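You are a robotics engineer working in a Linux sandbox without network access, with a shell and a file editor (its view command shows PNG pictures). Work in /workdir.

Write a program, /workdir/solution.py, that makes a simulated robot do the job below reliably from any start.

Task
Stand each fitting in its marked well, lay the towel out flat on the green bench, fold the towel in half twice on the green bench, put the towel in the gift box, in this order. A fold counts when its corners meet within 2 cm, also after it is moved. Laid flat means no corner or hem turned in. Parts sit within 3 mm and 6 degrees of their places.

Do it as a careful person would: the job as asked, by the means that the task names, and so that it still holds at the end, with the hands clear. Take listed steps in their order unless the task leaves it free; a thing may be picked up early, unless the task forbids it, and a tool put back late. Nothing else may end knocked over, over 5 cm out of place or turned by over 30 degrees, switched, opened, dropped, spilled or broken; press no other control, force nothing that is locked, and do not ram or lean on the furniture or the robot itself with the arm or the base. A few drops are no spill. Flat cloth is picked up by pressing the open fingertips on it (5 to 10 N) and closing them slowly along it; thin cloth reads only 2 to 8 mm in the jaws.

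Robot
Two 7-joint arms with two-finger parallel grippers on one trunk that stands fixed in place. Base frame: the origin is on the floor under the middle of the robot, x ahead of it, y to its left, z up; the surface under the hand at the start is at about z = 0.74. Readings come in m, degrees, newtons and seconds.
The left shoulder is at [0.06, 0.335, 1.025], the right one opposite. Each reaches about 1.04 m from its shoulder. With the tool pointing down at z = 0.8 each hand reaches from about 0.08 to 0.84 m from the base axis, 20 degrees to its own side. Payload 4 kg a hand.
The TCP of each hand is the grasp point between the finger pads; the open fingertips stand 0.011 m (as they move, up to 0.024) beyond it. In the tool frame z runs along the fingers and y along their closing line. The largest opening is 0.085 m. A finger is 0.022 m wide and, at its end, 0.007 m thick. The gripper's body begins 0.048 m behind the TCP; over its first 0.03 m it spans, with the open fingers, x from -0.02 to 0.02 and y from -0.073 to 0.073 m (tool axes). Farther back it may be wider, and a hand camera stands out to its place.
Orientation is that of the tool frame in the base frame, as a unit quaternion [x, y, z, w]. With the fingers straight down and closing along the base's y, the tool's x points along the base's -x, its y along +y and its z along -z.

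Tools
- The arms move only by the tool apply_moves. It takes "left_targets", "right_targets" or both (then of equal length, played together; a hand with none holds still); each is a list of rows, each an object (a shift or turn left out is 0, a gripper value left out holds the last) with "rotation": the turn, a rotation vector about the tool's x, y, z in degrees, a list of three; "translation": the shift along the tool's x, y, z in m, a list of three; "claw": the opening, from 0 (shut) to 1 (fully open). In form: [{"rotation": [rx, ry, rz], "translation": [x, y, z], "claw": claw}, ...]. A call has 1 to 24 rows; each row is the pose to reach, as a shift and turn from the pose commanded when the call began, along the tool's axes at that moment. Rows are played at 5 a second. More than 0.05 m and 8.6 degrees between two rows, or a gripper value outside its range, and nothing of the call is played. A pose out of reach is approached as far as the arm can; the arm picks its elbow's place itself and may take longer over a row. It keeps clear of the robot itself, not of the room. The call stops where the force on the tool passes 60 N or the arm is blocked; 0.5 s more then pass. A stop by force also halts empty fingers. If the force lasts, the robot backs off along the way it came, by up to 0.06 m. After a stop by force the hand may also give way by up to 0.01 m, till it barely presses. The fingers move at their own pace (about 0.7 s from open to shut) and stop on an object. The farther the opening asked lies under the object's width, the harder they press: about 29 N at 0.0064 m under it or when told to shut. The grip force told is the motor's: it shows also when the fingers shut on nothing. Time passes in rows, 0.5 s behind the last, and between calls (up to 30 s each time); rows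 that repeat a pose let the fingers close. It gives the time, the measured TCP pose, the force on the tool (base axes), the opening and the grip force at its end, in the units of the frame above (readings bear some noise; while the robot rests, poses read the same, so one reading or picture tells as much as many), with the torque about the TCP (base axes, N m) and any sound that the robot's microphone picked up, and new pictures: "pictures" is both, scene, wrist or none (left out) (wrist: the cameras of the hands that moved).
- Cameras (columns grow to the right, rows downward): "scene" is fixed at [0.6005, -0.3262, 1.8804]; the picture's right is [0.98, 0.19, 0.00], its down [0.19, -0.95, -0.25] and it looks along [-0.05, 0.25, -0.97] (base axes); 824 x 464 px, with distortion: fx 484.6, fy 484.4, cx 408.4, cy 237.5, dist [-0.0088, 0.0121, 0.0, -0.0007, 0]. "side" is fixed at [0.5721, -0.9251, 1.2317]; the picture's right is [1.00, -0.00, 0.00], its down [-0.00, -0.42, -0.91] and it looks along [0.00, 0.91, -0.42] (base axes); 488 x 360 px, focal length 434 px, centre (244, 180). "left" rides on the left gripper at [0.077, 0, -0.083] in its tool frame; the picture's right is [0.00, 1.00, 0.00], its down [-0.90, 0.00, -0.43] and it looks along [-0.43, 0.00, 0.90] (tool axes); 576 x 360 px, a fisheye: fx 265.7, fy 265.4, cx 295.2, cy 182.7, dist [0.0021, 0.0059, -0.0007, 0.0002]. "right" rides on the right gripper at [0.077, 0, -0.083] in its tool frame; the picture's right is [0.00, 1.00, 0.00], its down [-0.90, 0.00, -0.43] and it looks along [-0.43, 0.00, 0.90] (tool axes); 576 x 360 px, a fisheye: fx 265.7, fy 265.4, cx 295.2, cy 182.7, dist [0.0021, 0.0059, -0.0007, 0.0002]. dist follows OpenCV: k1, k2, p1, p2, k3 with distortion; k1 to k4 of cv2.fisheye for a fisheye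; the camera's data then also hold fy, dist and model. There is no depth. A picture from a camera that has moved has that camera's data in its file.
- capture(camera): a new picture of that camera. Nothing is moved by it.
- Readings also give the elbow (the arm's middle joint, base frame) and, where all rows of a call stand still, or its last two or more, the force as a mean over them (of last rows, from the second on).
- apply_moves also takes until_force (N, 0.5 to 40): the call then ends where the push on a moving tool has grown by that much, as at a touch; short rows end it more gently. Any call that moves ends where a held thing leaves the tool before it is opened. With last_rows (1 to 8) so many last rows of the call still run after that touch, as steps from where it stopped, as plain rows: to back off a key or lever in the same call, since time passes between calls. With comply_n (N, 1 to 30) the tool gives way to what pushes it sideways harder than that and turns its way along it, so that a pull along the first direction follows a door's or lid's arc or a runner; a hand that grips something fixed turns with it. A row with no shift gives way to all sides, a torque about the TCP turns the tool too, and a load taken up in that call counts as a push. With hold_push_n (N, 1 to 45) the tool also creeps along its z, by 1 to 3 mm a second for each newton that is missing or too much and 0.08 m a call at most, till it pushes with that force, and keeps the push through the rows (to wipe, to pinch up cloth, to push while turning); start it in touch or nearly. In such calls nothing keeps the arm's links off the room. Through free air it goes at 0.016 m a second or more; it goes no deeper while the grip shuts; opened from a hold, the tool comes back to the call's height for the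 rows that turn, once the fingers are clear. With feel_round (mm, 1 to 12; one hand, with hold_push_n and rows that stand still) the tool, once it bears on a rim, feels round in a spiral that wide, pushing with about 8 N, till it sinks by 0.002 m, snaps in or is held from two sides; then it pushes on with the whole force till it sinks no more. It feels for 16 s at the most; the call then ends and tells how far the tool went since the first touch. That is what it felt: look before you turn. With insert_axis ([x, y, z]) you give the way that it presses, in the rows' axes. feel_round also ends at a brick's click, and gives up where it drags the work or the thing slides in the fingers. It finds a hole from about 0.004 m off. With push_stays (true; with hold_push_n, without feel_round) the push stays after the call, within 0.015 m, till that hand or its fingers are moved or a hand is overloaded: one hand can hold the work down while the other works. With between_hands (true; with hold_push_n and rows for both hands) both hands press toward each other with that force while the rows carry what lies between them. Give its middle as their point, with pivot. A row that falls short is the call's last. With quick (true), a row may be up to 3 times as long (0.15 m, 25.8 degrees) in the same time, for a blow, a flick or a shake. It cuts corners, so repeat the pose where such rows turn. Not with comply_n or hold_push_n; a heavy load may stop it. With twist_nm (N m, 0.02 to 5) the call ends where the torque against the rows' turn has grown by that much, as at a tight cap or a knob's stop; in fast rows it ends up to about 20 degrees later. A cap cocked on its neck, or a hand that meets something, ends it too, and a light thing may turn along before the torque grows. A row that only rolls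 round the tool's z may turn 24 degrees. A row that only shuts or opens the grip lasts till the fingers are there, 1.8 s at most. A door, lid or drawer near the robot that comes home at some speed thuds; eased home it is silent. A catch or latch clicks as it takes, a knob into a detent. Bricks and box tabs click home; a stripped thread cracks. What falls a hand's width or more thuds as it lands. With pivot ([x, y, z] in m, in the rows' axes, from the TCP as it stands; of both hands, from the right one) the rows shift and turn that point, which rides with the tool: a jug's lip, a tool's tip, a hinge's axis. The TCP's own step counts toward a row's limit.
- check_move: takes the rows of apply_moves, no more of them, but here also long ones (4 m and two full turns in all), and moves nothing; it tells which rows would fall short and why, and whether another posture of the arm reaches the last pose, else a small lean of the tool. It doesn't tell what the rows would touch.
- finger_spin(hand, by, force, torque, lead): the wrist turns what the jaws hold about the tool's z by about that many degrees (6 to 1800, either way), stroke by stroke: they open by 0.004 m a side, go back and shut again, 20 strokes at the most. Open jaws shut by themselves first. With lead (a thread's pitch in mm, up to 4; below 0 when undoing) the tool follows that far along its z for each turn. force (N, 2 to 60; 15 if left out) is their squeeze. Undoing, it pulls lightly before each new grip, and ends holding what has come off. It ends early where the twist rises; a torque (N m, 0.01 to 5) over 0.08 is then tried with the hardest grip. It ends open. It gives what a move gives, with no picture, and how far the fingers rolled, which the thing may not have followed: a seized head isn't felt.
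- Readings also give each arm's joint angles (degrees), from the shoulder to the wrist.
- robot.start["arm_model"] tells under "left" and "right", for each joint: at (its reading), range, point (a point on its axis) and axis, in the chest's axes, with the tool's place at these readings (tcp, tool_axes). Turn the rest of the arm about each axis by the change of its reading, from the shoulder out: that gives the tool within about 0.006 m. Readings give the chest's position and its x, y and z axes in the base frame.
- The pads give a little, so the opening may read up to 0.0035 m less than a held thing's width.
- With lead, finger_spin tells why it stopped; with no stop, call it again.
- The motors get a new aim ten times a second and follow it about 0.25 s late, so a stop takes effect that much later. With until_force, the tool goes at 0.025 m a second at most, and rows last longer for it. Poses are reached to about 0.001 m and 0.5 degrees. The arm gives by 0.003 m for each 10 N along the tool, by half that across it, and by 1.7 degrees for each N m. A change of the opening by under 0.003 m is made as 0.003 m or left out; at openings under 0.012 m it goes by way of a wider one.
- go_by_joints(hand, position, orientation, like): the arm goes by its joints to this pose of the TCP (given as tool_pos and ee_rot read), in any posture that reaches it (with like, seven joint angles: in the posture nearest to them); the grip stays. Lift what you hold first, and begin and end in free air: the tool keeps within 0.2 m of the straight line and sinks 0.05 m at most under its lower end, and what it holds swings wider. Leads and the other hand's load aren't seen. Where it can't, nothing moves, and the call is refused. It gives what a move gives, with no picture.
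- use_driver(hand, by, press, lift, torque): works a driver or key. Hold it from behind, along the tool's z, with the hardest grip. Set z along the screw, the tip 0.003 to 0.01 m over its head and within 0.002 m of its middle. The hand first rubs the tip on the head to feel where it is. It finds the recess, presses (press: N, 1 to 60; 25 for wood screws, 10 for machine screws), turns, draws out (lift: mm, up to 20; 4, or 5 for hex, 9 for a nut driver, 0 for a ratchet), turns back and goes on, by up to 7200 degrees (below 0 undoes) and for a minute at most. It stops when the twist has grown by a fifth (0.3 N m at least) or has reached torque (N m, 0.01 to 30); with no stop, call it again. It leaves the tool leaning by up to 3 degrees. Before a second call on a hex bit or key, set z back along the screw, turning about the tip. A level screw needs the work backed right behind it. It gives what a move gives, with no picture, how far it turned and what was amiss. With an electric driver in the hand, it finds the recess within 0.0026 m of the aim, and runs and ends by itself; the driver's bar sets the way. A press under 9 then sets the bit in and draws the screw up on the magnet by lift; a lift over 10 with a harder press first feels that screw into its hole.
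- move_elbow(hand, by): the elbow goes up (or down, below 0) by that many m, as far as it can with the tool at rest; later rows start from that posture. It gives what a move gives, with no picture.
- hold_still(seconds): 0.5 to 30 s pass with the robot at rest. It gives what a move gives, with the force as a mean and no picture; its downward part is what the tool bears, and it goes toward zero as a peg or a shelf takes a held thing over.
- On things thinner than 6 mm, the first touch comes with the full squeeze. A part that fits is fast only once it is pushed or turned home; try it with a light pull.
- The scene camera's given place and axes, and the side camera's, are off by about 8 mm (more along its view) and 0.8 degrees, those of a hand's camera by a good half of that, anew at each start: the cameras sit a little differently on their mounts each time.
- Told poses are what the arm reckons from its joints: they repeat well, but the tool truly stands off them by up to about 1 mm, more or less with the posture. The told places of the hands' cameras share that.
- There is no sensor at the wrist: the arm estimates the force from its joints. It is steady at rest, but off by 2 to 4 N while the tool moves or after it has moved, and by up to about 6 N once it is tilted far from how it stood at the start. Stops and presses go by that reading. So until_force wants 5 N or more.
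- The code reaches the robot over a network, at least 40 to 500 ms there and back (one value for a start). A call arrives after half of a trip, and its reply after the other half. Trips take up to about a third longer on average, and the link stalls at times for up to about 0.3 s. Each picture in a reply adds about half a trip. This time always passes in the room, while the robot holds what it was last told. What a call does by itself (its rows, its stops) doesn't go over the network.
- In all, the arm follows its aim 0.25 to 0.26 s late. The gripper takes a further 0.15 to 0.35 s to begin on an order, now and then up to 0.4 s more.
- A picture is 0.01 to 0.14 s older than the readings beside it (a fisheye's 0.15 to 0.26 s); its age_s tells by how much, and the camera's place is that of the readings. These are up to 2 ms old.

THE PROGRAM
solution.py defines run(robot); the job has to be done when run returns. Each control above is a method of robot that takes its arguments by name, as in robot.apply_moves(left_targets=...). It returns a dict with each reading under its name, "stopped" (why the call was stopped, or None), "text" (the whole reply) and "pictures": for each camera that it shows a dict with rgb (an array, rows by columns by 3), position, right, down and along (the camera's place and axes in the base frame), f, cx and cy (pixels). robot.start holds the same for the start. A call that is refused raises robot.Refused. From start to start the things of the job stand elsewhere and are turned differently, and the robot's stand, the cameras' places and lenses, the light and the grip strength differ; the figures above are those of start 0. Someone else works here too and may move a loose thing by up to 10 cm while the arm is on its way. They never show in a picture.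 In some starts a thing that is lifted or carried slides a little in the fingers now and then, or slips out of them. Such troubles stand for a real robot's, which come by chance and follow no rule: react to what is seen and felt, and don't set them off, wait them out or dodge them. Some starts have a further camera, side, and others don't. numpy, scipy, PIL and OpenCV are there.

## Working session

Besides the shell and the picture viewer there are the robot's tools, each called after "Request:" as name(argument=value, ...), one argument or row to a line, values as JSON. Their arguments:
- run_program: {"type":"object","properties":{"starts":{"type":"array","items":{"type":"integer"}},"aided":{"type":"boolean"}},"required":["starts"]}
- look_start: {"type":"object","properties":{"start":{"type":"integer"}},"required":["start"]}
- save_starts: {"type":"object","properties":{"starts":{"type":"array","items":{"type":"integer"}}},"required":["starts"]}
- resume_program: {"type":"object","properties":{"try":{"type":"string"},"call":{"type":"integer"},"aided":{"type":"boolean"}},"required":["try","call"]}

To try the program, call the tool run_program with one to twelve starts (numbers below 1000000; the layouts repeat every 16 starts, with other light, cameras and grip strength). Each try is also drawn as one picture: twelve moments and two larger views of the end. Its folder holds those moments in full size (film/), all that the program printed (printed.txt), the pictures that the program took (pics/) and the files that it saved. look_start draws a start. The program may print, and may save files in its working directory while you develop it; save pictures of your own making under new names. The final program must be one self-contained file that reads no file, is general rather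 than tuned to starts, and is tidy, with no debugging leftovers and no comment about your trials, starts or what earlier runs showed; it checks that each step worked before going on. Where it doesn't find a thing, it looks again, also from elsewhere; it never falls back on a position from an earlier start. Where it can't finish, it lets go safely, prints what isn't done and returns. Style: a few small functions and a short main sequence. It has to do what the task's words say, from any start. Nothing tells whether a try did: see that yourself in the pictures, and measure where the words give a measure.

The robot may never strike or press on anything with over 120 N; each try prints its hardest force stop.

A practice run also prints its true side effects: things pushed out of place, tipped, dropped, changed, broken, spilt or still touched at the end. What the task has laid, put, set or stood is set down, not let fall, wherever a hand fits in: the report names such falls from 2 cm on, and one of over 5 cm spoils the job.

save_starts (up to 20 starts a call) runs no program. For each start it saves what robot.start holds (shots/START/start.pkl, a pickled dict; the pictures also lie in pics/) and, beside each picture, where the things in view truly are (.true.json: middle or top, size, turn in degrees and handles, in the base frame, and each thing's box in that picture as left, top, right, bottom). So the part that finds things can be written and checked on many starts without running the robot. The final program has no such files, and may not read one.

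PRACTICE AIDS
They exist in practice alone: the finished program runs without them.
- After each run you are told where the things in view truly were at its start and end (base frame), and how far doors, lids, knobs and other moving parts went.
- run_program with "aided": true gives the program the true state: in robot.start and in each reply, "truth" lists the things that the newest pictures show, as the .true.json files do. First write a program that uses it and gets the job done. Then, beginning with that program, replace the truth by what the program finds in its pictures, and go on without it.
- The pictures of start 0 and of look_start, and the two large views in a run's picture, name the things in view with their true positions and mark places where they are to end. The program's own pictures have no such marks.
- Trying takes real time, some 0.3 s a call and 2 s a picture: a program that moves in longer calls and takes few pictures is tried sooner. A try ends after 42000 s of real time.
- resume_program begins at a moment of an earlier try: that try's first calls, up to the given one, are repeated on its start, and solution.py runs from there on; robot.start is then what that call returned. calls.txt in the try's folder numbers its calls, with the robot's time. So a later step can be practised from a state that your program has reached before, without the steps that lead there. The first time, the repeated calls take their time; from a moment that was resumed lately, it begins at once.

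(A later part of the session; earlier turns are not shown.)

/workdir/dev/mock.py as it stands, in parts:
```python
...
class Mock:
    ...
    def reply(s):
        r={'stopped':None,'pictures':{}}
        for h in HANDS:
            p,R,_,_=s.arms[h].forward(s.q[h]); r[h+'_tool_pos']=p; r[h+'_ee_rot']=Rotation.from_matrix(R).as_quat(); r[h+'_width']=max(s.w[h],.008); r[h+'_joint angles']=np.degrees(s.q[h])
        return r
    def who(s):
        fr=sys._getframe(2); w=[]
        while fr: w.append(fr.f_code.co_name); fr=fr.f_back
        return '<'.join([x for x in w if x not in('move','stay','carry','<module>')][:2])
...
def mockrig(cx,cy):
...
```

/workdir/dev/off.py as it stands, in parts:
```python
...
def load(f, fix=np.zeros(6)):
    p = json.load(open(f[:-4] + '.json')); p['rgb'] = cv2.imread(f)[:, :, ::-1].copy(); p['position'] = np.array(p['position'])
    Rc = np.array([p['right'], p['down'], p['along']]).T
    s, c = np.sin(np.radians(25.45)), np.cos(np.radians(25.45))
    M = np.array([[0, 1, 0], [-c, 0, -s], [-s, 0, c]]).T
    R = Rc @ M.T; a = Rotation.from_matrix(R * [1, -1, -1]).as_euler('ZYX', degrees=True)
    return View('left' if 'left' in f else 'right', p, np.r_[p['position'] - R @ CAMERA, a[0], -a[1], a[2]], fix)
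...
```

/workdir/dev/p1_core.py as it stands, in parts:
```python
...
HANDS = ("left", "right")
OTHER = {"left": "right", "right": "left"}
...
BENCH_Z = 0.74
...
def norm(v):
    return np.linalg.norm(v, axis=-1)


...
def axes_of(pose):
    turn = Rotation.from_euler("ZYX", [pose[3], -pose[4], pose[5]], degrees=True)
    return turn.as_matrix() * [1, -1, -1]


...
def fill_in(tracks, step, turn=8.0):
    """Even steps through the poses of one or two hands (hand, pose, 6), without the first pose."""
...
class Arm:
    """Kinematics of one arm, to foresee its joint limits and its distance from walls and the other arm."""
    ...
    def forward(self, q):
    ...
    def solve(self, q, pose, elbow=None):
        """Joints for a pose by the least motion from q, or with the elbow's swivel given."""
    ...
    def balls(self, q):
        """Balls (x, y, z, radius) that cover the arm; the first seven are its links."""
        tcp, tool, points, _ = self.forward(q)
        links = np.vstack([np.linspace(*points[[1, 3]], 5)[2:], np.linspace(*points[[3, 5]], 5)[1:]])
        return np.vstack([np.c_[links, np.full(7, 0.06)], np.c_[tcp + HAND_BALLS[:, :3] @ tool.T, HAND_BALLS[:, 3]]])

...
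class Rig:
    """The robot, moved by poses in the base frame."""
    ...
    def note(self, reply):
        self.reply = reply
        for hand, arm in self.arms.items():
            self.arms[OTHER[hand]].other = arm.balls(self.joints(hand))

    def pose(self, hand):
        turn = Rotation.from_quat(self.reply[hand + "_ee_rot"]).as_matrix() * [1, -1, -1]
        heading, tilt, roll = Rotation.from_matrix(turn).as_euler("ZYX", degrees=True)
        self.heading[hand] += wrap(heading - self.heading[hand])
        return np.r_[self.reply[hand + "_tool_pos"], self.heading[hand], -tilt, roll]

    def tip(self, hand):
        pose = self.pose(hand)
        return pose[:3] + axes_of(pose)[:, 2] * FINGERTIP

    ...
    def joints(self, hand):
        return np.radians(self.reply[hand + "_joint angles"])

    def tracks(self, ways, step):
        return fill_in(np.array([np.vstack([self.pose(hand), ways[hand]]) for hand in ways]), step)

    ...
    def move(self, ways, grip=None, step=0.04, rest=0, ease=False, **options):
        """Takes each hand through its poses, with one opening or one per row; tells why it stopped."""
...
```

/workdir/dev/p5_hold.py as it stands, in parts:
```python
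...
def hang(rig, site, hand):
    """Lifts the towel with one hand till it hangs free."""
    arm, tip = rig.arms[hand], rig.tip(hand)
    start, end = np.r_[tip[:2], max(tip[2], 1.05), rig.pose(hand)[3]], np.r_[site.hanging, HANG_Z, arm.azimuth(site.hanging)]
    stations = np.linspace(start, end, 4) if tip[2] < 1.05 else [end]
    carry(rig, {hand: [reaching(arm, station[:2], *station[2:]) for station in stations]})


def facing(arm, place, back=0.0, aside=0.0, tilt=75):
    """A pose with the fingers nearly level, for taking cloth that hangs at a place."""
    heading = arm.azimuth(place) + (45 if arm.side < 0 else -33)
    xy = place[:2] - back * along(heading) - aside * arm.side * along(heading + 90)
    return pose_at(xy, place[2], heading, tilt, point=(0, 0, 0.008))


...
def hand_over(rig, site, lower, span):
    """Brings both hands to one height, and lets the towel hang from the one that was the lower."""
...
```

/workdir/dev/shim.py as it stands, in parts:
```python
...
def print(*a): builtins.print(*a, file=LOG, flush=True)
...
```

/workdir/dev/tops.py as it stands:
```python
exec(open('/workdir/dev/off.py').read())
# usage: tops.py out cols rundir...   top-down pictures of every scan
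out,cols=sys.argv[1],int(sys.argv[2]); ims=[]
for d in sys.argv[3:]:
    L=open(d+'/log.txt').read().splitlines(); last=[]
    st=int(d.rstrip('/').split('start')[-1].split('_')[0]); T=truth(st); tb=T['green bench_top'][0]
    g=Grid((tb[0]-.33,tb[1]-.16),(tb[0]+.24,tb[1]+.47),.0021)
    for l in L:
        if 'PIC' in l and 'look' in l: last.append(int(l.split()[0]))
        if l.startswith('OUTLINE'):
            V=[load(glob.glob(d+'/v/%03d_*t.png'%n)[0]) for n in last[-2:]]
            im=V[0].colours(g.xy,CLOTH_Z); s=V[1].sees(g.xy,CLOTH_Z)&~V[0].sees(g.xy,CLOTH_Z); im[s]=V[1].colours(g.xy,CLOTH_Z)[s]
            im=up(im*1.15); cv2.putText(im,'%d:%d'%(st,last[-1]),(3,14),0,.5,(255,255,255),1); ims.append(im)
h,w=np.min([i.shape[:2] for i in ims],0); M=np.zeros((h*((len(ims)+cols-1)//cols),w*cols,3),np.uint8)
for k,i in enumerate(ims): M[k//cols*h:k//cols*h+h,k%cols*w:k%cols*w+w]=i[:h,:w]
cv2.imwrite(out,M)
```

View /tmp/o.png

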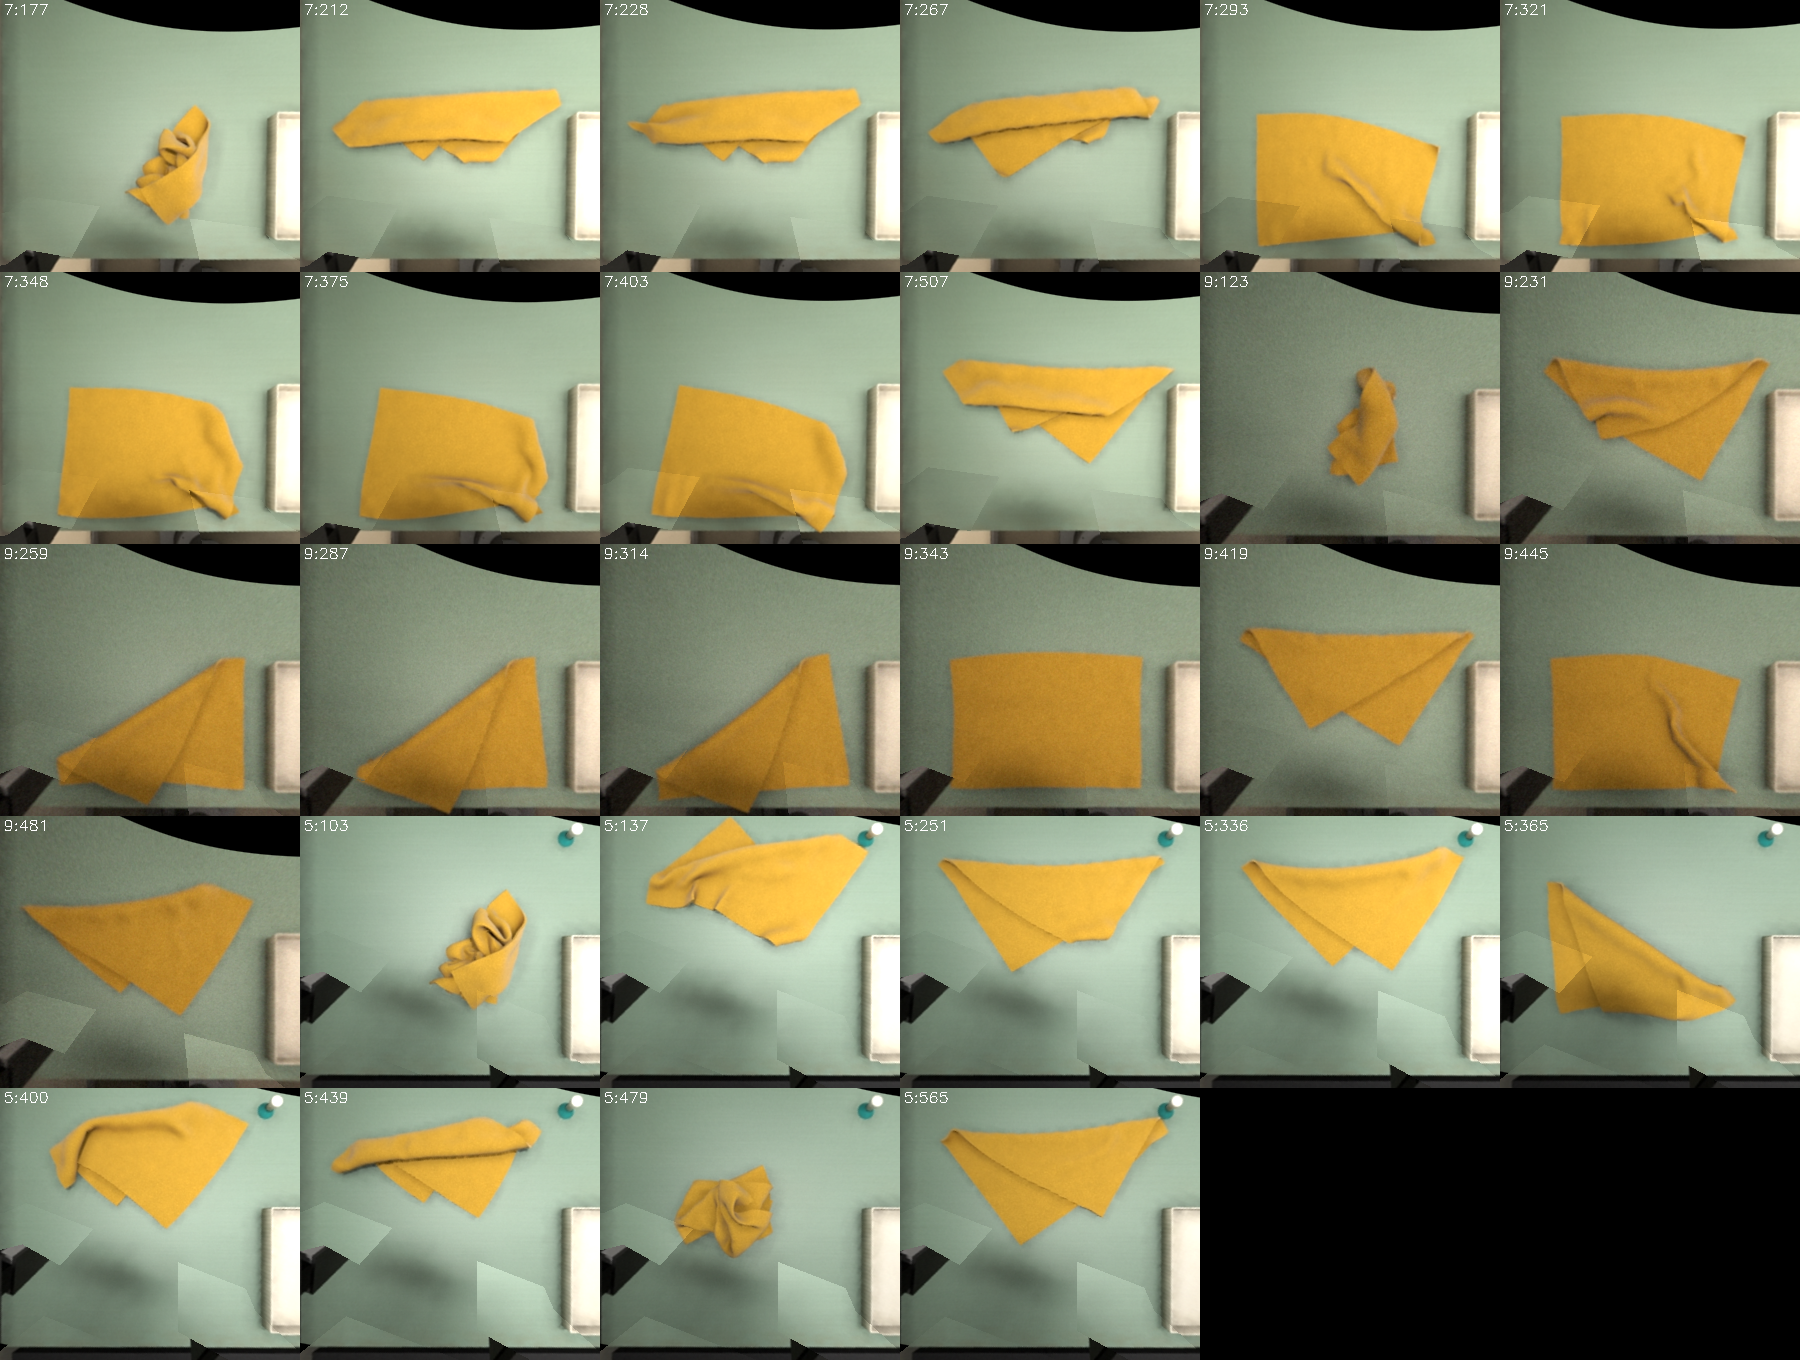

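```bash
cd /workdir; for s in 2 4 5 6 7 11 12 13; do grep -B2 'no room' runs/011_start$s/log.txt | grep -v 'snap\|--\|MISHAP\|  T ' | cut -c1-150 | sed "s/^/$s: /"; done; cat dev/mock.py; cat /tmp/t9.py
```

```text
2: 164 322s(8) raise_elbows<carry L 0.5990 -0.0539 1.2409 h-36 t60 r-0 w7.2 F1,-2,0  
4: 227 414s(7) raise_elbows<carry R 0.6797 -0.0453 1.0608 h71 t75 r-0 w2.7 F-1,-1,2  
4: 451 874s(12) raise_elbows<hand_over L 0.6562 0.0416 1.2739 h-59 t65 r0 w85.2 F0,0,-3  
4: 495 953s(9) raise_elbows<carry L 0.6423 -0.0568 1.3207 h-34 t60 r0 w9.9 F0,-1,-2  
5: 465 902s(7) raise_elbows<hand_over L 0.6110 0.0417 1.2731 h-61 t65 r0 w85.1 F2,-2,1  
6: 211 406s(18) raise_elbows<hand_over L 0.6560 0.0398 1.2735 h-60 t65 r0 w85.1 F-1,-3,-2  
6: 257 486s(8) raise_elbows<hand_over L 0.6564 0.0404 1.2735 h-59 t65 r-0 w85.1 F-2,-2,-2  
6: 302 568s(16) raise_elbows<hand_over L 0.6561 0.0378 1.2729 h-60 t65 r-0 w85.1 F-2,-4,-2  
6: 406 808s(18) raise_elbows<carry L 0.6015 0.4010 0.7698 h84 t30 r-0 w4.4 F-1,1,-2  
6: 422 838s(18) raise_elbows<carry L 0.6020 0.4026 0.7707 h90 t30 r-0 w4.4 F-0,1,-1  
6: 439 867s(13) raise_elbows<carry L 0.6041 0.4070 0.7688 h85 t30 r0 w4.4 F-1,-1,-4  
7: 218 412s(14) raise_elbows<carry L 0.6009 0.4803 0.7700 h88 t30 r1 w4.8 F-1,3,1  
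11: 135 268s(11) pinch<pinch_tip L 0.5711 0.4378 0.7702 h103 t30 r0 w4.9 F2,1,-3  
12: 173 324s(18) raise_elbows<carry R 0.6823 -0.1583 1.0248 h60 t75 r1 w2.7 F1,-3,1  
13: 30 71s(5) grip_head<pick_fitting R 0.6729 0.0021 0.7878 h29 t25 r-0 w21.9 F2,-0,-0  
13: 31 72s(4) pick_fitting<tip_one R 0.6728 0.0024 0.8330 h28 t25 r0 w21.9 F3,-2,-1  
13: TIPFAIL a move would leave an arm no room
13: 201 392s(19) raise_elbows<hand_over L 0.6556 0.0919 1.2734 h-56 t65 r0 w85.2 F-4,1,-0  
13: 242 476s(14) raise_elbows<carry R 0.5853 0.0230 1.0158 h80 t75 r-0 w2.7 F4,-3,-0  
exec(open('/workdir/dev/off.py').read())
VERB="V" in sys.argv
class Mock:
    class Refused(Exception): pass
    def __init__(s,cx,cy,st=0):
        s.start=pickle.load(open(f'/workdir/shots/{st}/start.pkl','rb')); s.arms={h:Arm(s.start,h) for h in HANDS}
        s.q={h:np.radians(s.start[h+'_joint angles']) for h in HANDS}; s.w={h:OPEN for h in HANDS}; s.t=0; s.worst=(9,''); s.n=0
        s.bench=np.array([[cx-.3,cy-.465],[cx+.3,cy+.465]]); s.box=np.array([cx-.14,cy-.215,0])
        for a in s.arms.values(): a.walls=s.bench[1]
    def reply(s):
        r={'stopped':None,'pictures':{}}
        for h in HANDS:
            p,R,_,_=s.arms[h].forward(s.q[h]); r[h+'_tool_pos']=p; r[h+'_ee_rot']=Rotation.from_matrix(R).as_quat(); r[h+'_width']=max(s.w[h],.008); r[h+'_joint angles']=np.degrees(s.q[h])
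        return r
    def who(s):
        fr=sys._getframe(2); w=[]
        while fr: w.append(fr.f_code.co_name); fr=fr.f_back
        return '<'.join([x for x in w if x not in('move','stay','carry','<module>')][:2])
    def apply_moves(s,**kw):
        hs=[h for h in HANDS if h+'_targets' in kw]; o={h:s.arms[h].forward(s.q[h])[:2] for h in hs}; least=9; jump=0
        for i in range(len(kw[hs[0]+'_targets'])):
            for h in hs:
                r=kw[h+'_targets'][i]; p=o[h][0]+o[h][1]@r['translation']; R=o[h][1]@Rotation.from_rotvec(r['rotation'],degrees=True).as_matrix()
                if 'until_force' in kw: p[2]=max(p[2],.765)
                a=Rotation.from_matrix(R*[1,-1,-1]).as_euler('ZYX',degrees=True)*[1,-1,1]
                q=s.arms[h].solve(s.q[h],np.r_[p,a]); assert q is not None
                jump=max(jump,np.abs(q-s.q[h]).max()); s.q[h]=q; s.w[h]=r.get('claw',s.w[h]/OPEN)*OPEN
            least=min(least,*[s.arms[h].slack(s.q[h],s.arms[OTHER[h]].balls(s.q[OTHER[h]])) for h in hs]); s.t+=.2
        s.t+=.6; s.worst=min(s.worst,(least,s.who()))
        if VERB or least<0.01 or jump>.6: builtins.print('   ',s.who(),'%.3f jump%.0f'%(least,np.degrees(jump)),*[(h[0],np.degrees(s.q[h]).round().astype(int).tolist()) for h in hs])
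        return s.reply()
    def move_elbow(s,hand,by):
        a=s.arms[hand]; p,R,_,_=a.forward(s.q[hand]); pose=np.r_[p,Rotation.from_matrix(R*[1,-1,-1]).as_euler('ZYX',degrees=True)*[1,-1,1]]
        for e in np.linspace(s.q[hand][2],0,6):
            q=a.solve(s.q[hand],pose,e)
            if q is not None: s.q[hand]=q
        s.t+=2; return s.reply()
    def go_by_joints(s,hand,like,**kw):
        d=np.abs(np.radians(like)-s.q[hand]).max(); s.q[hand]=np.radians(like); s.t+=2+2*d
        if VERB: builtins.print('    JOINTS',hand,np.round(like))
        return s.reply()
import builtins
def snap(rig): pass
def mockrig(cx,cy):
    m=Mock(cx,cy); rig=Rig(m); rig.note(m.reply())
    for a in rig.arms.values(): a.walls=m.bench[1]
    rig.move({"left": pose_at((0.5, 0.22), 1.05, 0, 25), "right": pose_at((0.5, -0.18), 1.05, 0, 25)}, OPEN)
    for h in HANDS: rig.park(h)
    class V: pass
    def look(h):
        v=V(); p=rig.pose(h); v.position=p[:3]+axes_of(p)@CAMERA; return v
    rig.look=look
    return m,rig,Site(m.bench,m.box)
BENCHES=[(.485,.02),(.485,.12),(.56,.07),(.635,.02),(.635,.12)]
__name__='x'
exec(open('/tmp/t8.py').read())
CUT=1e9; SKEW=12
Fake.middle=property(lambda s:s.grid.xy[s.mask].mean(0)); Fake.seam=lambda s,*a:1
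follow_box=lambda rig,site:(rig.park('left'),rig.look_at('right',site.box[:2],.36))
for cx,cy in [BENCHES[int(k)] for k in sys.argv[1]]:
    m,rig,site=mockrig(cx,cy); builtins.print(cx,cy); B=m.bench
    if 'h' in sys.argv[2]:
      for Ls in ([.15,.3,.36,.43],[.25,.43],[.43]):
        st={'k':0,'up':'left'}
        def hanging_tips(v,u):
            up='left' if rig.tip('left')[2]>rig.tip('right')[2] else 'right'
            if up!=st['up']: st['k']+=1; st['up']=up
            return [(v.position,rig.tip(up)+(.01,-.02,-Ls[st['k']]-.02))]
        NEXT=lambda:Fake(rect(site.middle+(.05,0),.15,.15,20),B)
        stage('heap%s'%Ls,lambda:spread_heap(rig,site,survey_towel(rig,site),0))
    if 'e' in sys.argv[2]:
      for sg in (1,-1):
        g=site.middle+(.13,-.01); NEXT=lambda:Fake([g+(0,-.23*sg),g+(0,.23*sg),g+(-.21,.085*sg)][::sg],B)
        stage('W',lambda:(lambda o:spread_by_edge(rig,site,o,open_edge(o,.5)))(survey_towel(rig,site)))
      for ang in (-15,15):
        NEXT=lambda:Fake(rect(site.middle,.27,.4,ang),B)
        stage('edge',lambda:(lambda o:spread_by_edge(rig,site,o,open_edge(o,.5+ang*.01)))(survey_towel(rig,site)))
    if 'f' in sys.argv[2]:
      NEXT=lambda:Fake(rect(site.middle,.27,.4,5),B)
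      stage('fold1',lambda:fold_lengthwise(rig,site,survey_towel(rig,site)))
      NEXT=lambda:Fake(rect(site.middle,.135,.4,3),B)
      stage('fold2',lambda:fold_across(rig,site,survey_towel(rig,site)))
      NEXT=lambda:Fake(rect(site.middle-(0,.1),.135,.2,5),B)
      stage('box',lambda:(lambda o:(box_towel(rig,site,o),rig.park('left'),scan(rig,'right',site,site.box[:2],.33),rig.park('right')))(survey_towel(rig,site)))
      NEXT=lambda:Fake(rect(site.box[:2]+(0,.04),.2,.135,5),B)
      stage('fetch',lambda:(survey_towel(rig,site),fetch_towel(rig,site)))
    if 'u' in sys.argv[2]:
      rig.park('left')
      for p,w in ((np.array((cx+.2,cy-.05)),20),(np.array((cx+.2,cy-.3)),180),(np.array((cx+.05,cy-.38)),-100),(np.array((cx+.05,cy)),130)):
        stage('upright',lambda:set_upright(rig,'right','plug',p,w))
        for i in (0,3):
            h,ps=plan_carry(rig,site,'plug',p,wells_of(site.box)[i]); builtins.print('     ',h,'%.3f'%rig.arms[h].rehearse(ps)[0],ps[-1][3:5].round(),len(ps))
```

```bash
cd /workdir; cat > /tmp/b1.py <<'E'
exec(open('/workdir/dev/mock.py').read())
NAMES='u2 u3 elbow f1 f2 f3 wrist tcp fin fin b1 b2 b3 cam'.split()
def explain(rig,ways):
    J={h:rig.joints(h) for h in HANDS}; worst=(9,)
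    for k,poses in enumerate([(),*rig.tracks(ways,.04).swapaxes(0,1)]):
        J.update({h:rig.arms[h].solve(J[h],p) for h,p in zip(ways,poses)})
        if any(q is None for q in J.values()): return 'unreachable',k,[np.round(p,2) for p in poses]
        for h in ways:
            a=rig.arms[h]; own=a.balls(J[h]); oth=rig.arms[OTHER[h]].balls(J[OTHER[h]])
            ap=norm(own[:,None,:3]-oth[:,:3])-own[:,3:]-oth[:,3]; i,j=np.unravel_index(ap.argmin(),ap.shape)
            w=(a.walls-own[:,:2]-own[:,3:]).min(1); z=own[:7,2]-BENCH_Z-.11
            for c in ((ap.min(),h,NAMES[i],NAMES[j]),(w.min(),h,'wall',NAMES[w.argmin()]),(z.min(),h,'low',NAMES[z.argmin()])):
                if c[0]<worst[0]: worst=(round(c[0],3),*c[1:],k,np.degrees(J[h]).round().astype(int).tolist())
    return worst
old=Rig.move
def mv(s,ways,*a,**k):
    builtins.print('     ',s.robot.who(),explain(s,ways)); return old(s,ways,*a,**k)
def at(st,n):
    S=pickle.load(open(f'/workdir/runs/011_start{st}/fit.pkl','rb')); log=dict(pickle.load(open(f'/workdir/runs/011_start{st}/log.pkl','rb')))
    Rig.move=old; b=S['bench']; m,rig,site=mockrig(b[1,0]-.3,b[1,1]-.465); L=log[n]
    for h in HANDS: m.q[h]=np.radians(L[h+'_joint angles']); m.w[h]=L[h+'_width']; rig.heading[h]=0
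    rig.note(m.reply()); Rig.move=mv; builtins.print(st,n,[(rig.tip(h).round(2).tolist(),np.round(L[h+'_joint angles']).astype(int).tolist()) for h in HANDS]); return m,rig,site
def go(f):
    try: f()
    except Mishap as e: builtins.print('      MISHAP',e)
if __name__=='__main__':
  for st,n in ((2,164),(4,227),(4,495),(12,173),(13,242)):
    m,rig,site=at(st,n); lo=min(HANDS,key=lambda h:rig.tip(h)[2]); go(lambda:hand_over(rig,site,lo,norm(rig.tip('left')-rig.tip('right'))))
  for st,n in ((4,451),(5,465),(6,211),(13,201)):
    m,rig,site=at(st,n); p=rig.pose('left'); l=p[:3]+axes_of(p)[:,2]*.008
    go(lambda:rig.move({'left':[facing(rig.arms['left'],l-(0,0,d),.1) for d in (.03,.15)]}))
  for st,n in ((6,422),(7,218),(11,135)):
    m,rig,site=at(st,n); go(lambda:hang(rig,site,'left'))
E
python3 /tmp/b1.py 2>&1 | cut -c1-200
```

```text
2 164 [([0.61, -0.07, 1.23], [20, 12, -19, 86, 11, 23, -8]), ([0.64, -0.06, 1.02], [2, 40, 9, 102, -96, 73, 140])]
      hand_over<<lambda> (np.float64(0.031), 'left', 'wall', 'elbow', 4, [-21, 26, -43, 89, -54, 36, 86])
      hand_over<<lambda> (np.float64(0.049), 'left', 'wall', 'elbow', 0, [-20, 19, -39, 79, -48, 48, 71])
      hand_over<<lambda> (np.float64(0.045), 'left', 'wall', 'wrist', 6, [-9, 20, 0, 114, -92, 66, 132])
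      hang<hand_over (np.float64(0.13), 'right', 'wall', 'fin', 0, [3, 17, 18, 78, -70, 78, 89])
4 227 [([0.66, -0.07, 1.23], [28, 17, -8, 80, 7, 24, -6]), ([0.69, -0.02, 1.05], [-8, 42, -14, 88, -85, 58, 127])]
      hand_over<<lambda> (np.float64(-0.011), 'left', 'wall', 'elbow', 4, [-27, 36, -60, 81, -23, 30, 63])
      MISHAP a move would leave an arm no room
4 495 [([0.66, -0.07, 1.31], [15, 19, -29, 64, 19, 40, -11]), ([0.7, -0.09, 1.07], [-7, 38, -2, 90, -89, 65, 126])]
      hand_over<<lambda> (np.float64(0.06), 'left', 'wall', 'elbow', 8, [-15, 22, -31, 73, -47, 48, 69])
      hand_over<<lambda> (np.float64(0.061), 'left', 'wall', 'elbow', 1, [-14, 22, -31, 73, -47, 48, 69])
      hand_over<<lambda> (np.float64(0.045), 'left', 'wall', 'wrist', 6, [-11, 23, -3, 109, -93, 63, 130])
      hang<hand_over (np.float64(0.186), 'right', 'wall', 'fin', 0, [-5, 22, 6, 70, -67, 74, 85])
12 173 [([0.66, -0.06, 1.23], [26, 16, -10, 80, 8, 24, -6]), ([0.69, -0.14, 1.02], [-16, 42, -9, 97, -90, 62, 136])]
      hand_over<<lambda> (np.float64(-0.009), 'left', 'wall', 'elbow', 8, [-25, 35, -62, 75, -17, 35, 55])
      MISHAP a move would leave an arm no room
13 242 [([0.66, -0.02, 1.31], [6, 16, -35, 68, 20, 39, -12]), ([0.59, 0.04, 1.01], [2, 42, -7, 99, -91, 63, 139])]
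      hand_over<<lambda> (np.float64(0.122), 'left', 'wall', 'elbow', 5, [-17, 12, -16, 90, -64, 53, 85])
      hand_over<<lambda> (np.float64(0.125), 'left', 'wall', 'elbow', 0, [-11, 18, -15, 77, -57, 53, 75])
      hand_over<<lambda> (np.float64(0.057), 'left', 'wall', 'wrist', 3, [-15, 12, 0, 100, -82, 66, 107])
      hang<hand_over (np.float64(0.178), 'right', 'wall', 'fin', 0, [-2, 24, 5, 67, -66, 73, 83])
4 451 [([0.67, 0.02, 1.26], [-16, 23, -34, 72, -44, 47, 67]), ([0.67, -0.15, 1.26], [-14, 22, -4, 71, -63, 71, 83])]
      <lambda><go (np.float64(-0.047), 'left', 'wall', 'elbow', 6, [-42, 32, -49, 108, -82, 40, 129])
      MISHAP a move would leave an arm no room
5 465 [([0.62, 0.02, 1.26], [-17, 17, -32, 81, -52, 49, 74]), ([0.62, -0.15, 1.26], [-2, 16, 15, 79, -69, 78, 89])]
      <lambda><go (np.float64(-0.003), 'left', 'wall', 'elbow', 6, [-38, 24, -37, 114, -86, 52, 132])
    mv<<lambda> -0.003 jump12 ('l', [-38, 24, -37, 114, -86, 52, 132])
6 211 [([0.67, 0.02, 1.26], [-16, 23, -36, 72, -43, 46, 67]), ([0.67, -0.15, 1.26], [-2, 21, 14, 72, -70, 76, 86])]
      <lambda><go (np.float64(-0.053), 'left', 'wall', 'elbow', 6, [-43, 33, -51, 108, -81, 39, 128])
      MISHAP a move would leave an arm no room
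13 201 [([0.67, 0.07, 1.26], [-23, 21, -36, 76, -46, 48, 69]), ([0.67, -0.1, 1.26], [-16, 25, -18, 67, -56, 67, 80])]
      <lambda><go (np.float64(-0.001), 'left', 'wall', 'elbow', 6, [-48, 29, -48, 111, -83, 44, 130])
    mv<<lambda> -0.001 jump12 ('l', [-48, 29, -48, 111, -83, 44, 130])
6 422 [([0.6, 0.42, 0.75], [16, 54, 14, 85, 25, 48, -115]), ([0.42, -0.36, 1.05], [7, -1, 12, 103, 0, 68, 5])]
      hang<<lambda> (np.float64(-0.036), 'left', 'wall', 'cam', 8, [-17, 35, -18, 54, 10, 92, -87])
      MISHAP a move would leave an arm no room
7 218 [([0.6, 0.49, 0.75], [8, 53, 13, 87, 28, 43, -109]), ([0.42, -0.36, 1.05], [17, -1, 23, 104, -1, 67, 6])]
      hang<<lambda> (np.float64(-0.005), 'left', 'wall', 'cam', 8, [-33, 22, -23, 80, 11, 60, -78])
      MISHAP a move would leave an arm no room
11 135 [([0.57, 0.45, 0.75], [11, 54, 11, 85, 25, 53, -123]), ([0.42, -0.36, 1.05], [22, -1, 28, 104, 0, 68, 5])]
      hang<<lambda> (np.float64(-0.02), 'left', 'wall', 'cam', 8, [-15, 30, -2, 62, 1, 89, -90])
      MISHAP a move would leave an arm no room
```

```bash
cd /workdir; cat > /tmp/b2.py <<'E'
exec(open('/workdir/dev/mock.py').read())
start=pickle.load(open('/workdir/shots/0/start.pkl','rb')); A={h:Arm(start,h) for h in HANDS}
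def pose(L,h):
    a=Rotation.from_matrix(Rotation.from_quat(L[h+'_ee_rot']).as_matrix()*[1,-1,-1]).as_euler('ZYX',degrees=True)*[1,-1,1]; return np.r_[L[h+'_tool_pos'],a]
for st in (0,3,9,10,13):
    log=dict(pickle.load(open(f'/workdir/runs/011_start{st}/log.pkl','rb'))); k=0
    for l in open(f'/workdir/runs/011_start{st}/log.txt'):
        if 'hand_over' in l and l[0].isdigit() and ' L ' in l and 'snap' not in l:
            n=int(l.split()[0]); p=max(i for i in log if i<n); k+=1
            if k>12: break
            q0=np.radians(log[p]['left_joint angles']); a,b=pose(log[p],'left'),pose(log[n],'left'); q=q0
            for x in fill_in(np.array([[a,b]]),.03)[0]: q=A['left'].solve(q,x)
            print(st,n,l.split()[2][:18],np.degrees(q0).round().astype(int),np.round(log[n]['left_joint angles']).astype(int),np.degrees(q).round().astype(int),'elbow y real %.3f pred %.3f'%(log[n]['left_elbow'][1],A['left'].forward(q)[2][3][1]))
E
python3 /tmp/b2.py | cut -c1-170 | head -48
```

```text
0 212 carry<hand_over [ 20  14 -13  84   7  23  -5] [-36  31 -68  75 -17  40  51] [-31  26 -54  75 -32  43  61] elbow y real 0.462 pred 0.429
0 215 hand_over<spread_h [-36  31 -68  75 -17  40  51] [-36  31 -68  74 -16  40  51] [-36  31 -67  74 -16  40  51] elbow y real 0.461 pred 0.461
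0 216 raise_elbows<hand_ [-36  31 -68  74 -16  40  51] [ -7  18 -13  76 -57  54  75] [-36  31 -67  74 -16  40  51] elbow y real 0.352 pred 0.461
0 217 hand_over<spread_h [ -7  18 -13  76 -57  54  75] [-30  23 -21 112 -89  57 131] [-27  23 -18 112 -90  58 131] elbow y real 0.415 pred 0.408
0 242 carry<hand_over [ -17   36  -26  112 -105   47  151] [ -8  19 -16  76 -56  52  74] [ -9  19 -17  76 -55  51  73] elbow y real 0.353 pred 0.356
0 262 carry<hand_over [ 37  16  14  50 -10  54   6] [-11  18 -17  77 -56  52  75] [  0  17  -2  77 -62  56  78] elbow y real 0.360 pred 0.336
0 265 hand_over<spread_h [-11  18 -17  77 -56  52  75] [-11  18 -17  76 -56  52  75] [-11  18 -17  77 -56  52  75] elbow y real 0.360 pred 0.361
0 266 raise_elbows<hand_ [-11  18 -17  76 -56  52  75] [-11  18 -17  76 -56  52  75] [-11  18 -17  77 -56  52  75] elbow y real 0.360 pred 0.361
0 267 hand_over<spread_h [-11  18 -17  76 -56  52  75] [-31  23 -23 112 -89  56 132] [-31  23 -23 112 -89  56 132] elbow y real 0.421 pred 0.419
3 185 carry<hand_over [ 22  10 -12  89   6  22  -5] [-38  26 -65  80 -28  41  60] [-26  19 -43  80 -46  47  71] elbow y real 0.444 pred 0.395
3 188 hand_over<spread_h [-38  26 -65  80 -28  41  60] [-38  25 -65  80 -28  40  59] [-37  25 -65  80 -28  40  59] elbow y real 0.443 pred 0.443
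3 189 raise_elbows<hand_ [-38  25 -65  80 -28  40  59] [ -5  14 -12  81 -60  54  78] [-38  25 -65  80 -28  40  59] elbow y real 0.345 pred 0.444
3 190 hand_over<spread_h [ -5  15 -12  81 -60  54  78] [-21  20 -12 115 -90  63 133] [-23  20 -14 115 -90  62 133] elbow y real 0.387 pred 0.391
3 210 carry<hand_over [  -5   32  -15  109 -105   50  143] [ -4  13  -7  82 -61  56  79] [ -4  13  -8  82 -61  56  79] elbow y real 0.342 pred 0.343
3 264 carry<hand_over [32 12  0 56 -1 53  1] [-20  15 -29  83 -56  51  77] [ -5  13  -9  83 -62  55  80] elbow y real 0.372 pred 0.344
3 267 hand_over<spread_h [-20  15 -29  83 -56  51  77] [-20  15 -29  82 -56  51  77] [-20  15 -29  82 -56  51  77] elbow y real 0.373 pred 0.373
3 268 raise_elbows<hand_ [-20  15 -29  82 -56  51  77] [-20  15 -29  82 -56  51  77] [-20  15 -29  82 -56  51  77] elbow y real 0.373 pred 0.373
3 269 hand_over<spread_h [-20  15 -29  82 -56  51  77] [-40  22 -32 116 -87  56 133] [-40  22 -32 116 -87  55 133] elbow y real 0.431 pred 0.431
3 285 carry<hand_over [  13   32    5  106 -106   59  136] [ 12  12  13  84 -67  60  82] [ 12  12  14  84 -67  60  82] elbow y real 0.317 pred 0.316
3 304 carry<hand_over [ 55  12  33  57 -16  53   9] [  5  13   5  83 -65  59  81] [ 22  13  27  84 -71  63  83] elbow y real 0.327 pred 0.299
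3 307 hand_over<spread_h [  5  13   5  83 -65  59  81] [  5  13   5  83 -65  58  81] [  5  13   5  83 -65  59  81] elbow y real 0.327 pred 0.327
9 156 carry<hand_over [ 20  14 -13  84   8  23  -5] [-36  32 -69  74 -14  40  49] [-31  26 -54  74 -31  43  60] elbow y real 0.465 pred 0.428
9 159 hand_over<spread_h [-36  32 -69  74 -14  40  49] [-36  32 -69  74 -14  40  49] [-36  31 -69  74 -14  40  49] elbow y real 0.465 pred 0.465
9 160 raise_elbows<hand_ [-36  32 -69  74 -14  40  49] [-15  20 -25  75 -51  50  72] [-36  31 -69  74 -14  40  49] elbow y real 0.371 pred 0.465
9 161 hand_over<spread_h [-15  20 -25  75 -51  50  72] [-42  28 -41 111 -86  47 131] [-38  26 -35 111 -87  50 132] elbow y real 0.465 pred 0.447
9 177 carry<hand_over [   7   37    7  113 -111   64  149] [ 11  17  14  78 -68  60  80] [ 11  17  14  78 -68  60  80] elbow y real 0.312 pred 0.311
9 196 carry<hand_over [ 53  17  41  52 -24  56  13] [ 12  17  16  78 -68  60  80] [ 19  17  26  78 -71  63  81] elbow y real 0.310 pred 0.294
9 199 hand_over<spread_h [ 12  17  16  78 -68  60  80] [ 12  17  15  77 -68  60  80] [ 12  17  16  77 -68  60  80] elbow y real 0.310 pred 0.310
9 200 raise_elbows<hand_ [ 12  17  15  77 -68  60  80] [ 12  17  15  77 -68  60  80] [ 12  17  15  77 -68  60  80] elbow y real 0.310 pred 0.310
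9 201 hand_over<spread_h [ 12  17  15  77 -68  60  80] [ -4  22  14 113 -95  70 131] [ -4  21  14 113 -95  70 131] elbow y real 0.345 pred 0.345
9 364 carry<hand_over [ 14  18 -27  49  15  55  -6] [-36  28 -63  76 -24  40  56] [-35  27 -59  76 -28  41  59] elbow y real 0.451 pred 0.443
9 367 hand_over<spread_h [-36  28 -63  76 -24  40  56] [-36  28 -63  76 -24  40  56] [-36  28 -63  76 -24  40  56] elbow y real 0.451 pred 0.451
9 368 raise_elbows<hand_ [-36  28 -63  76 -24  40  56] [-17  19 -26  76 -52  50  73] [-36  28 -63  76 -24  40  56] elbow y real 0.375 pred 0.452
10 158 carry<hand_over [ 28  13   3  99 -10   8  10] [-39  28 -64  77 -25  40  56] [-35  24 -54  77 -35  43  63] elbow y real 0.456 pred 0.432
10 161 hand_over<spread_h [-39  28 -64  77 -25  40  56] [-39  28 -64  77 -25  40  56] [-39  28 -64  77 -25  40  56] elbow y real 0.457 pred 0.457
10 162 raise_elbows<hand_ [-39  28 -64  77 -25  40  56] [-17  18 -23  78 -54  51  74] [-39  28 -64  77 -25  40  56] elbow y real 0.373 pred 0.457
10 163 hand_over<spread_h [-17  18 -23  78 -54  51  74] [-37  24 -28 113 -89  54 132] [-38  24 -29 113 -89  54 133] elbow y real 0.433 pred 0.437
10 183 carry<hand_over [ -17   40  -32  109 -106   42  153] [-18  16 -20  79 -56  52  75] [-19  17 -21  79 -55  52  75] elbow y real 0.372 pred 0.374
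10 203 carry<hand_over [30 12  6 56 -3 52  2] [-16  16 -16  80 -58  53  76] [ -8  15  -5  80 -62  56  78] elbow y real 0.365 pred 0.350
10 206 hand_over<spread_h [-16  16 -16  80 -58  53  76] [-16  16 -16  80 -58  54  76] [-15  16 -15  79 -58  53  76] elbow y real 0.366 pred 0.366
10 207 raise_elbows<hand_ [-16  16 -16  80 -58  54  76] [-16  16 -16  80 -58  54  76] [-16  16 -16  80 -58  54  76] elbow y real 0.366 pred 0.366
10 208 hand_over<spread_h [-16  16 -16  80 -58  54  76] [-35  21 -20 115 -90  59 133] [-34  21 -18 115 -91  59 133] elbow y real 0.422 pred 0.417
10 286 carry<hand_over [24 13 -3 54  1 53  0] [-26  17 -30  80 -53  50  74] [-17  16 -17  80 -58  53  77] elbow y real 0.389 pred 0.368
10 289 hand_over<spread_h [-26  17 -30  80 -53  50  74] [-26  17 -30  80 -53  50  74] [-26  17 -30  80 -53  49  74] elbow y real 0.389 pred 0.389
10 290 raise_elbows<hand_ [-26  17 -30  80 -53  50  74] [-26  17 -30  80 -53  50  74] [-26  17 -30  80 -53  49  74] elbow y real 0.389 pred 0.389
13 197 carry<hand_over [22 13 -9 69  2 38 -1] [-29  23 -46  76 -39  45  66] [-21  20 -33  76 -48  48  70] elbow y real 0.413 pred 0.388
13 200 hand_over<spread_h [-29  23 -46  76 -39  45  66] [-29  23 -46  76 -39  45  65] [-29  23 -46  76 -39  45  65] elbow y real 0.413 pred 0.413
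13 201 raise_elbows<hand_ [-29  23 -46  76 -39  45  65] [-23  21 -36  76 -46  48  69] [-29  23 -46  76 -39  45  65] elbow y real 0.393 pred 0.413
```

```bash
cd /workdir; python3 dev/tops.py /tmp/o.png 6 runs/011_start{4,11,10,13}
```

```text
(no output)
```

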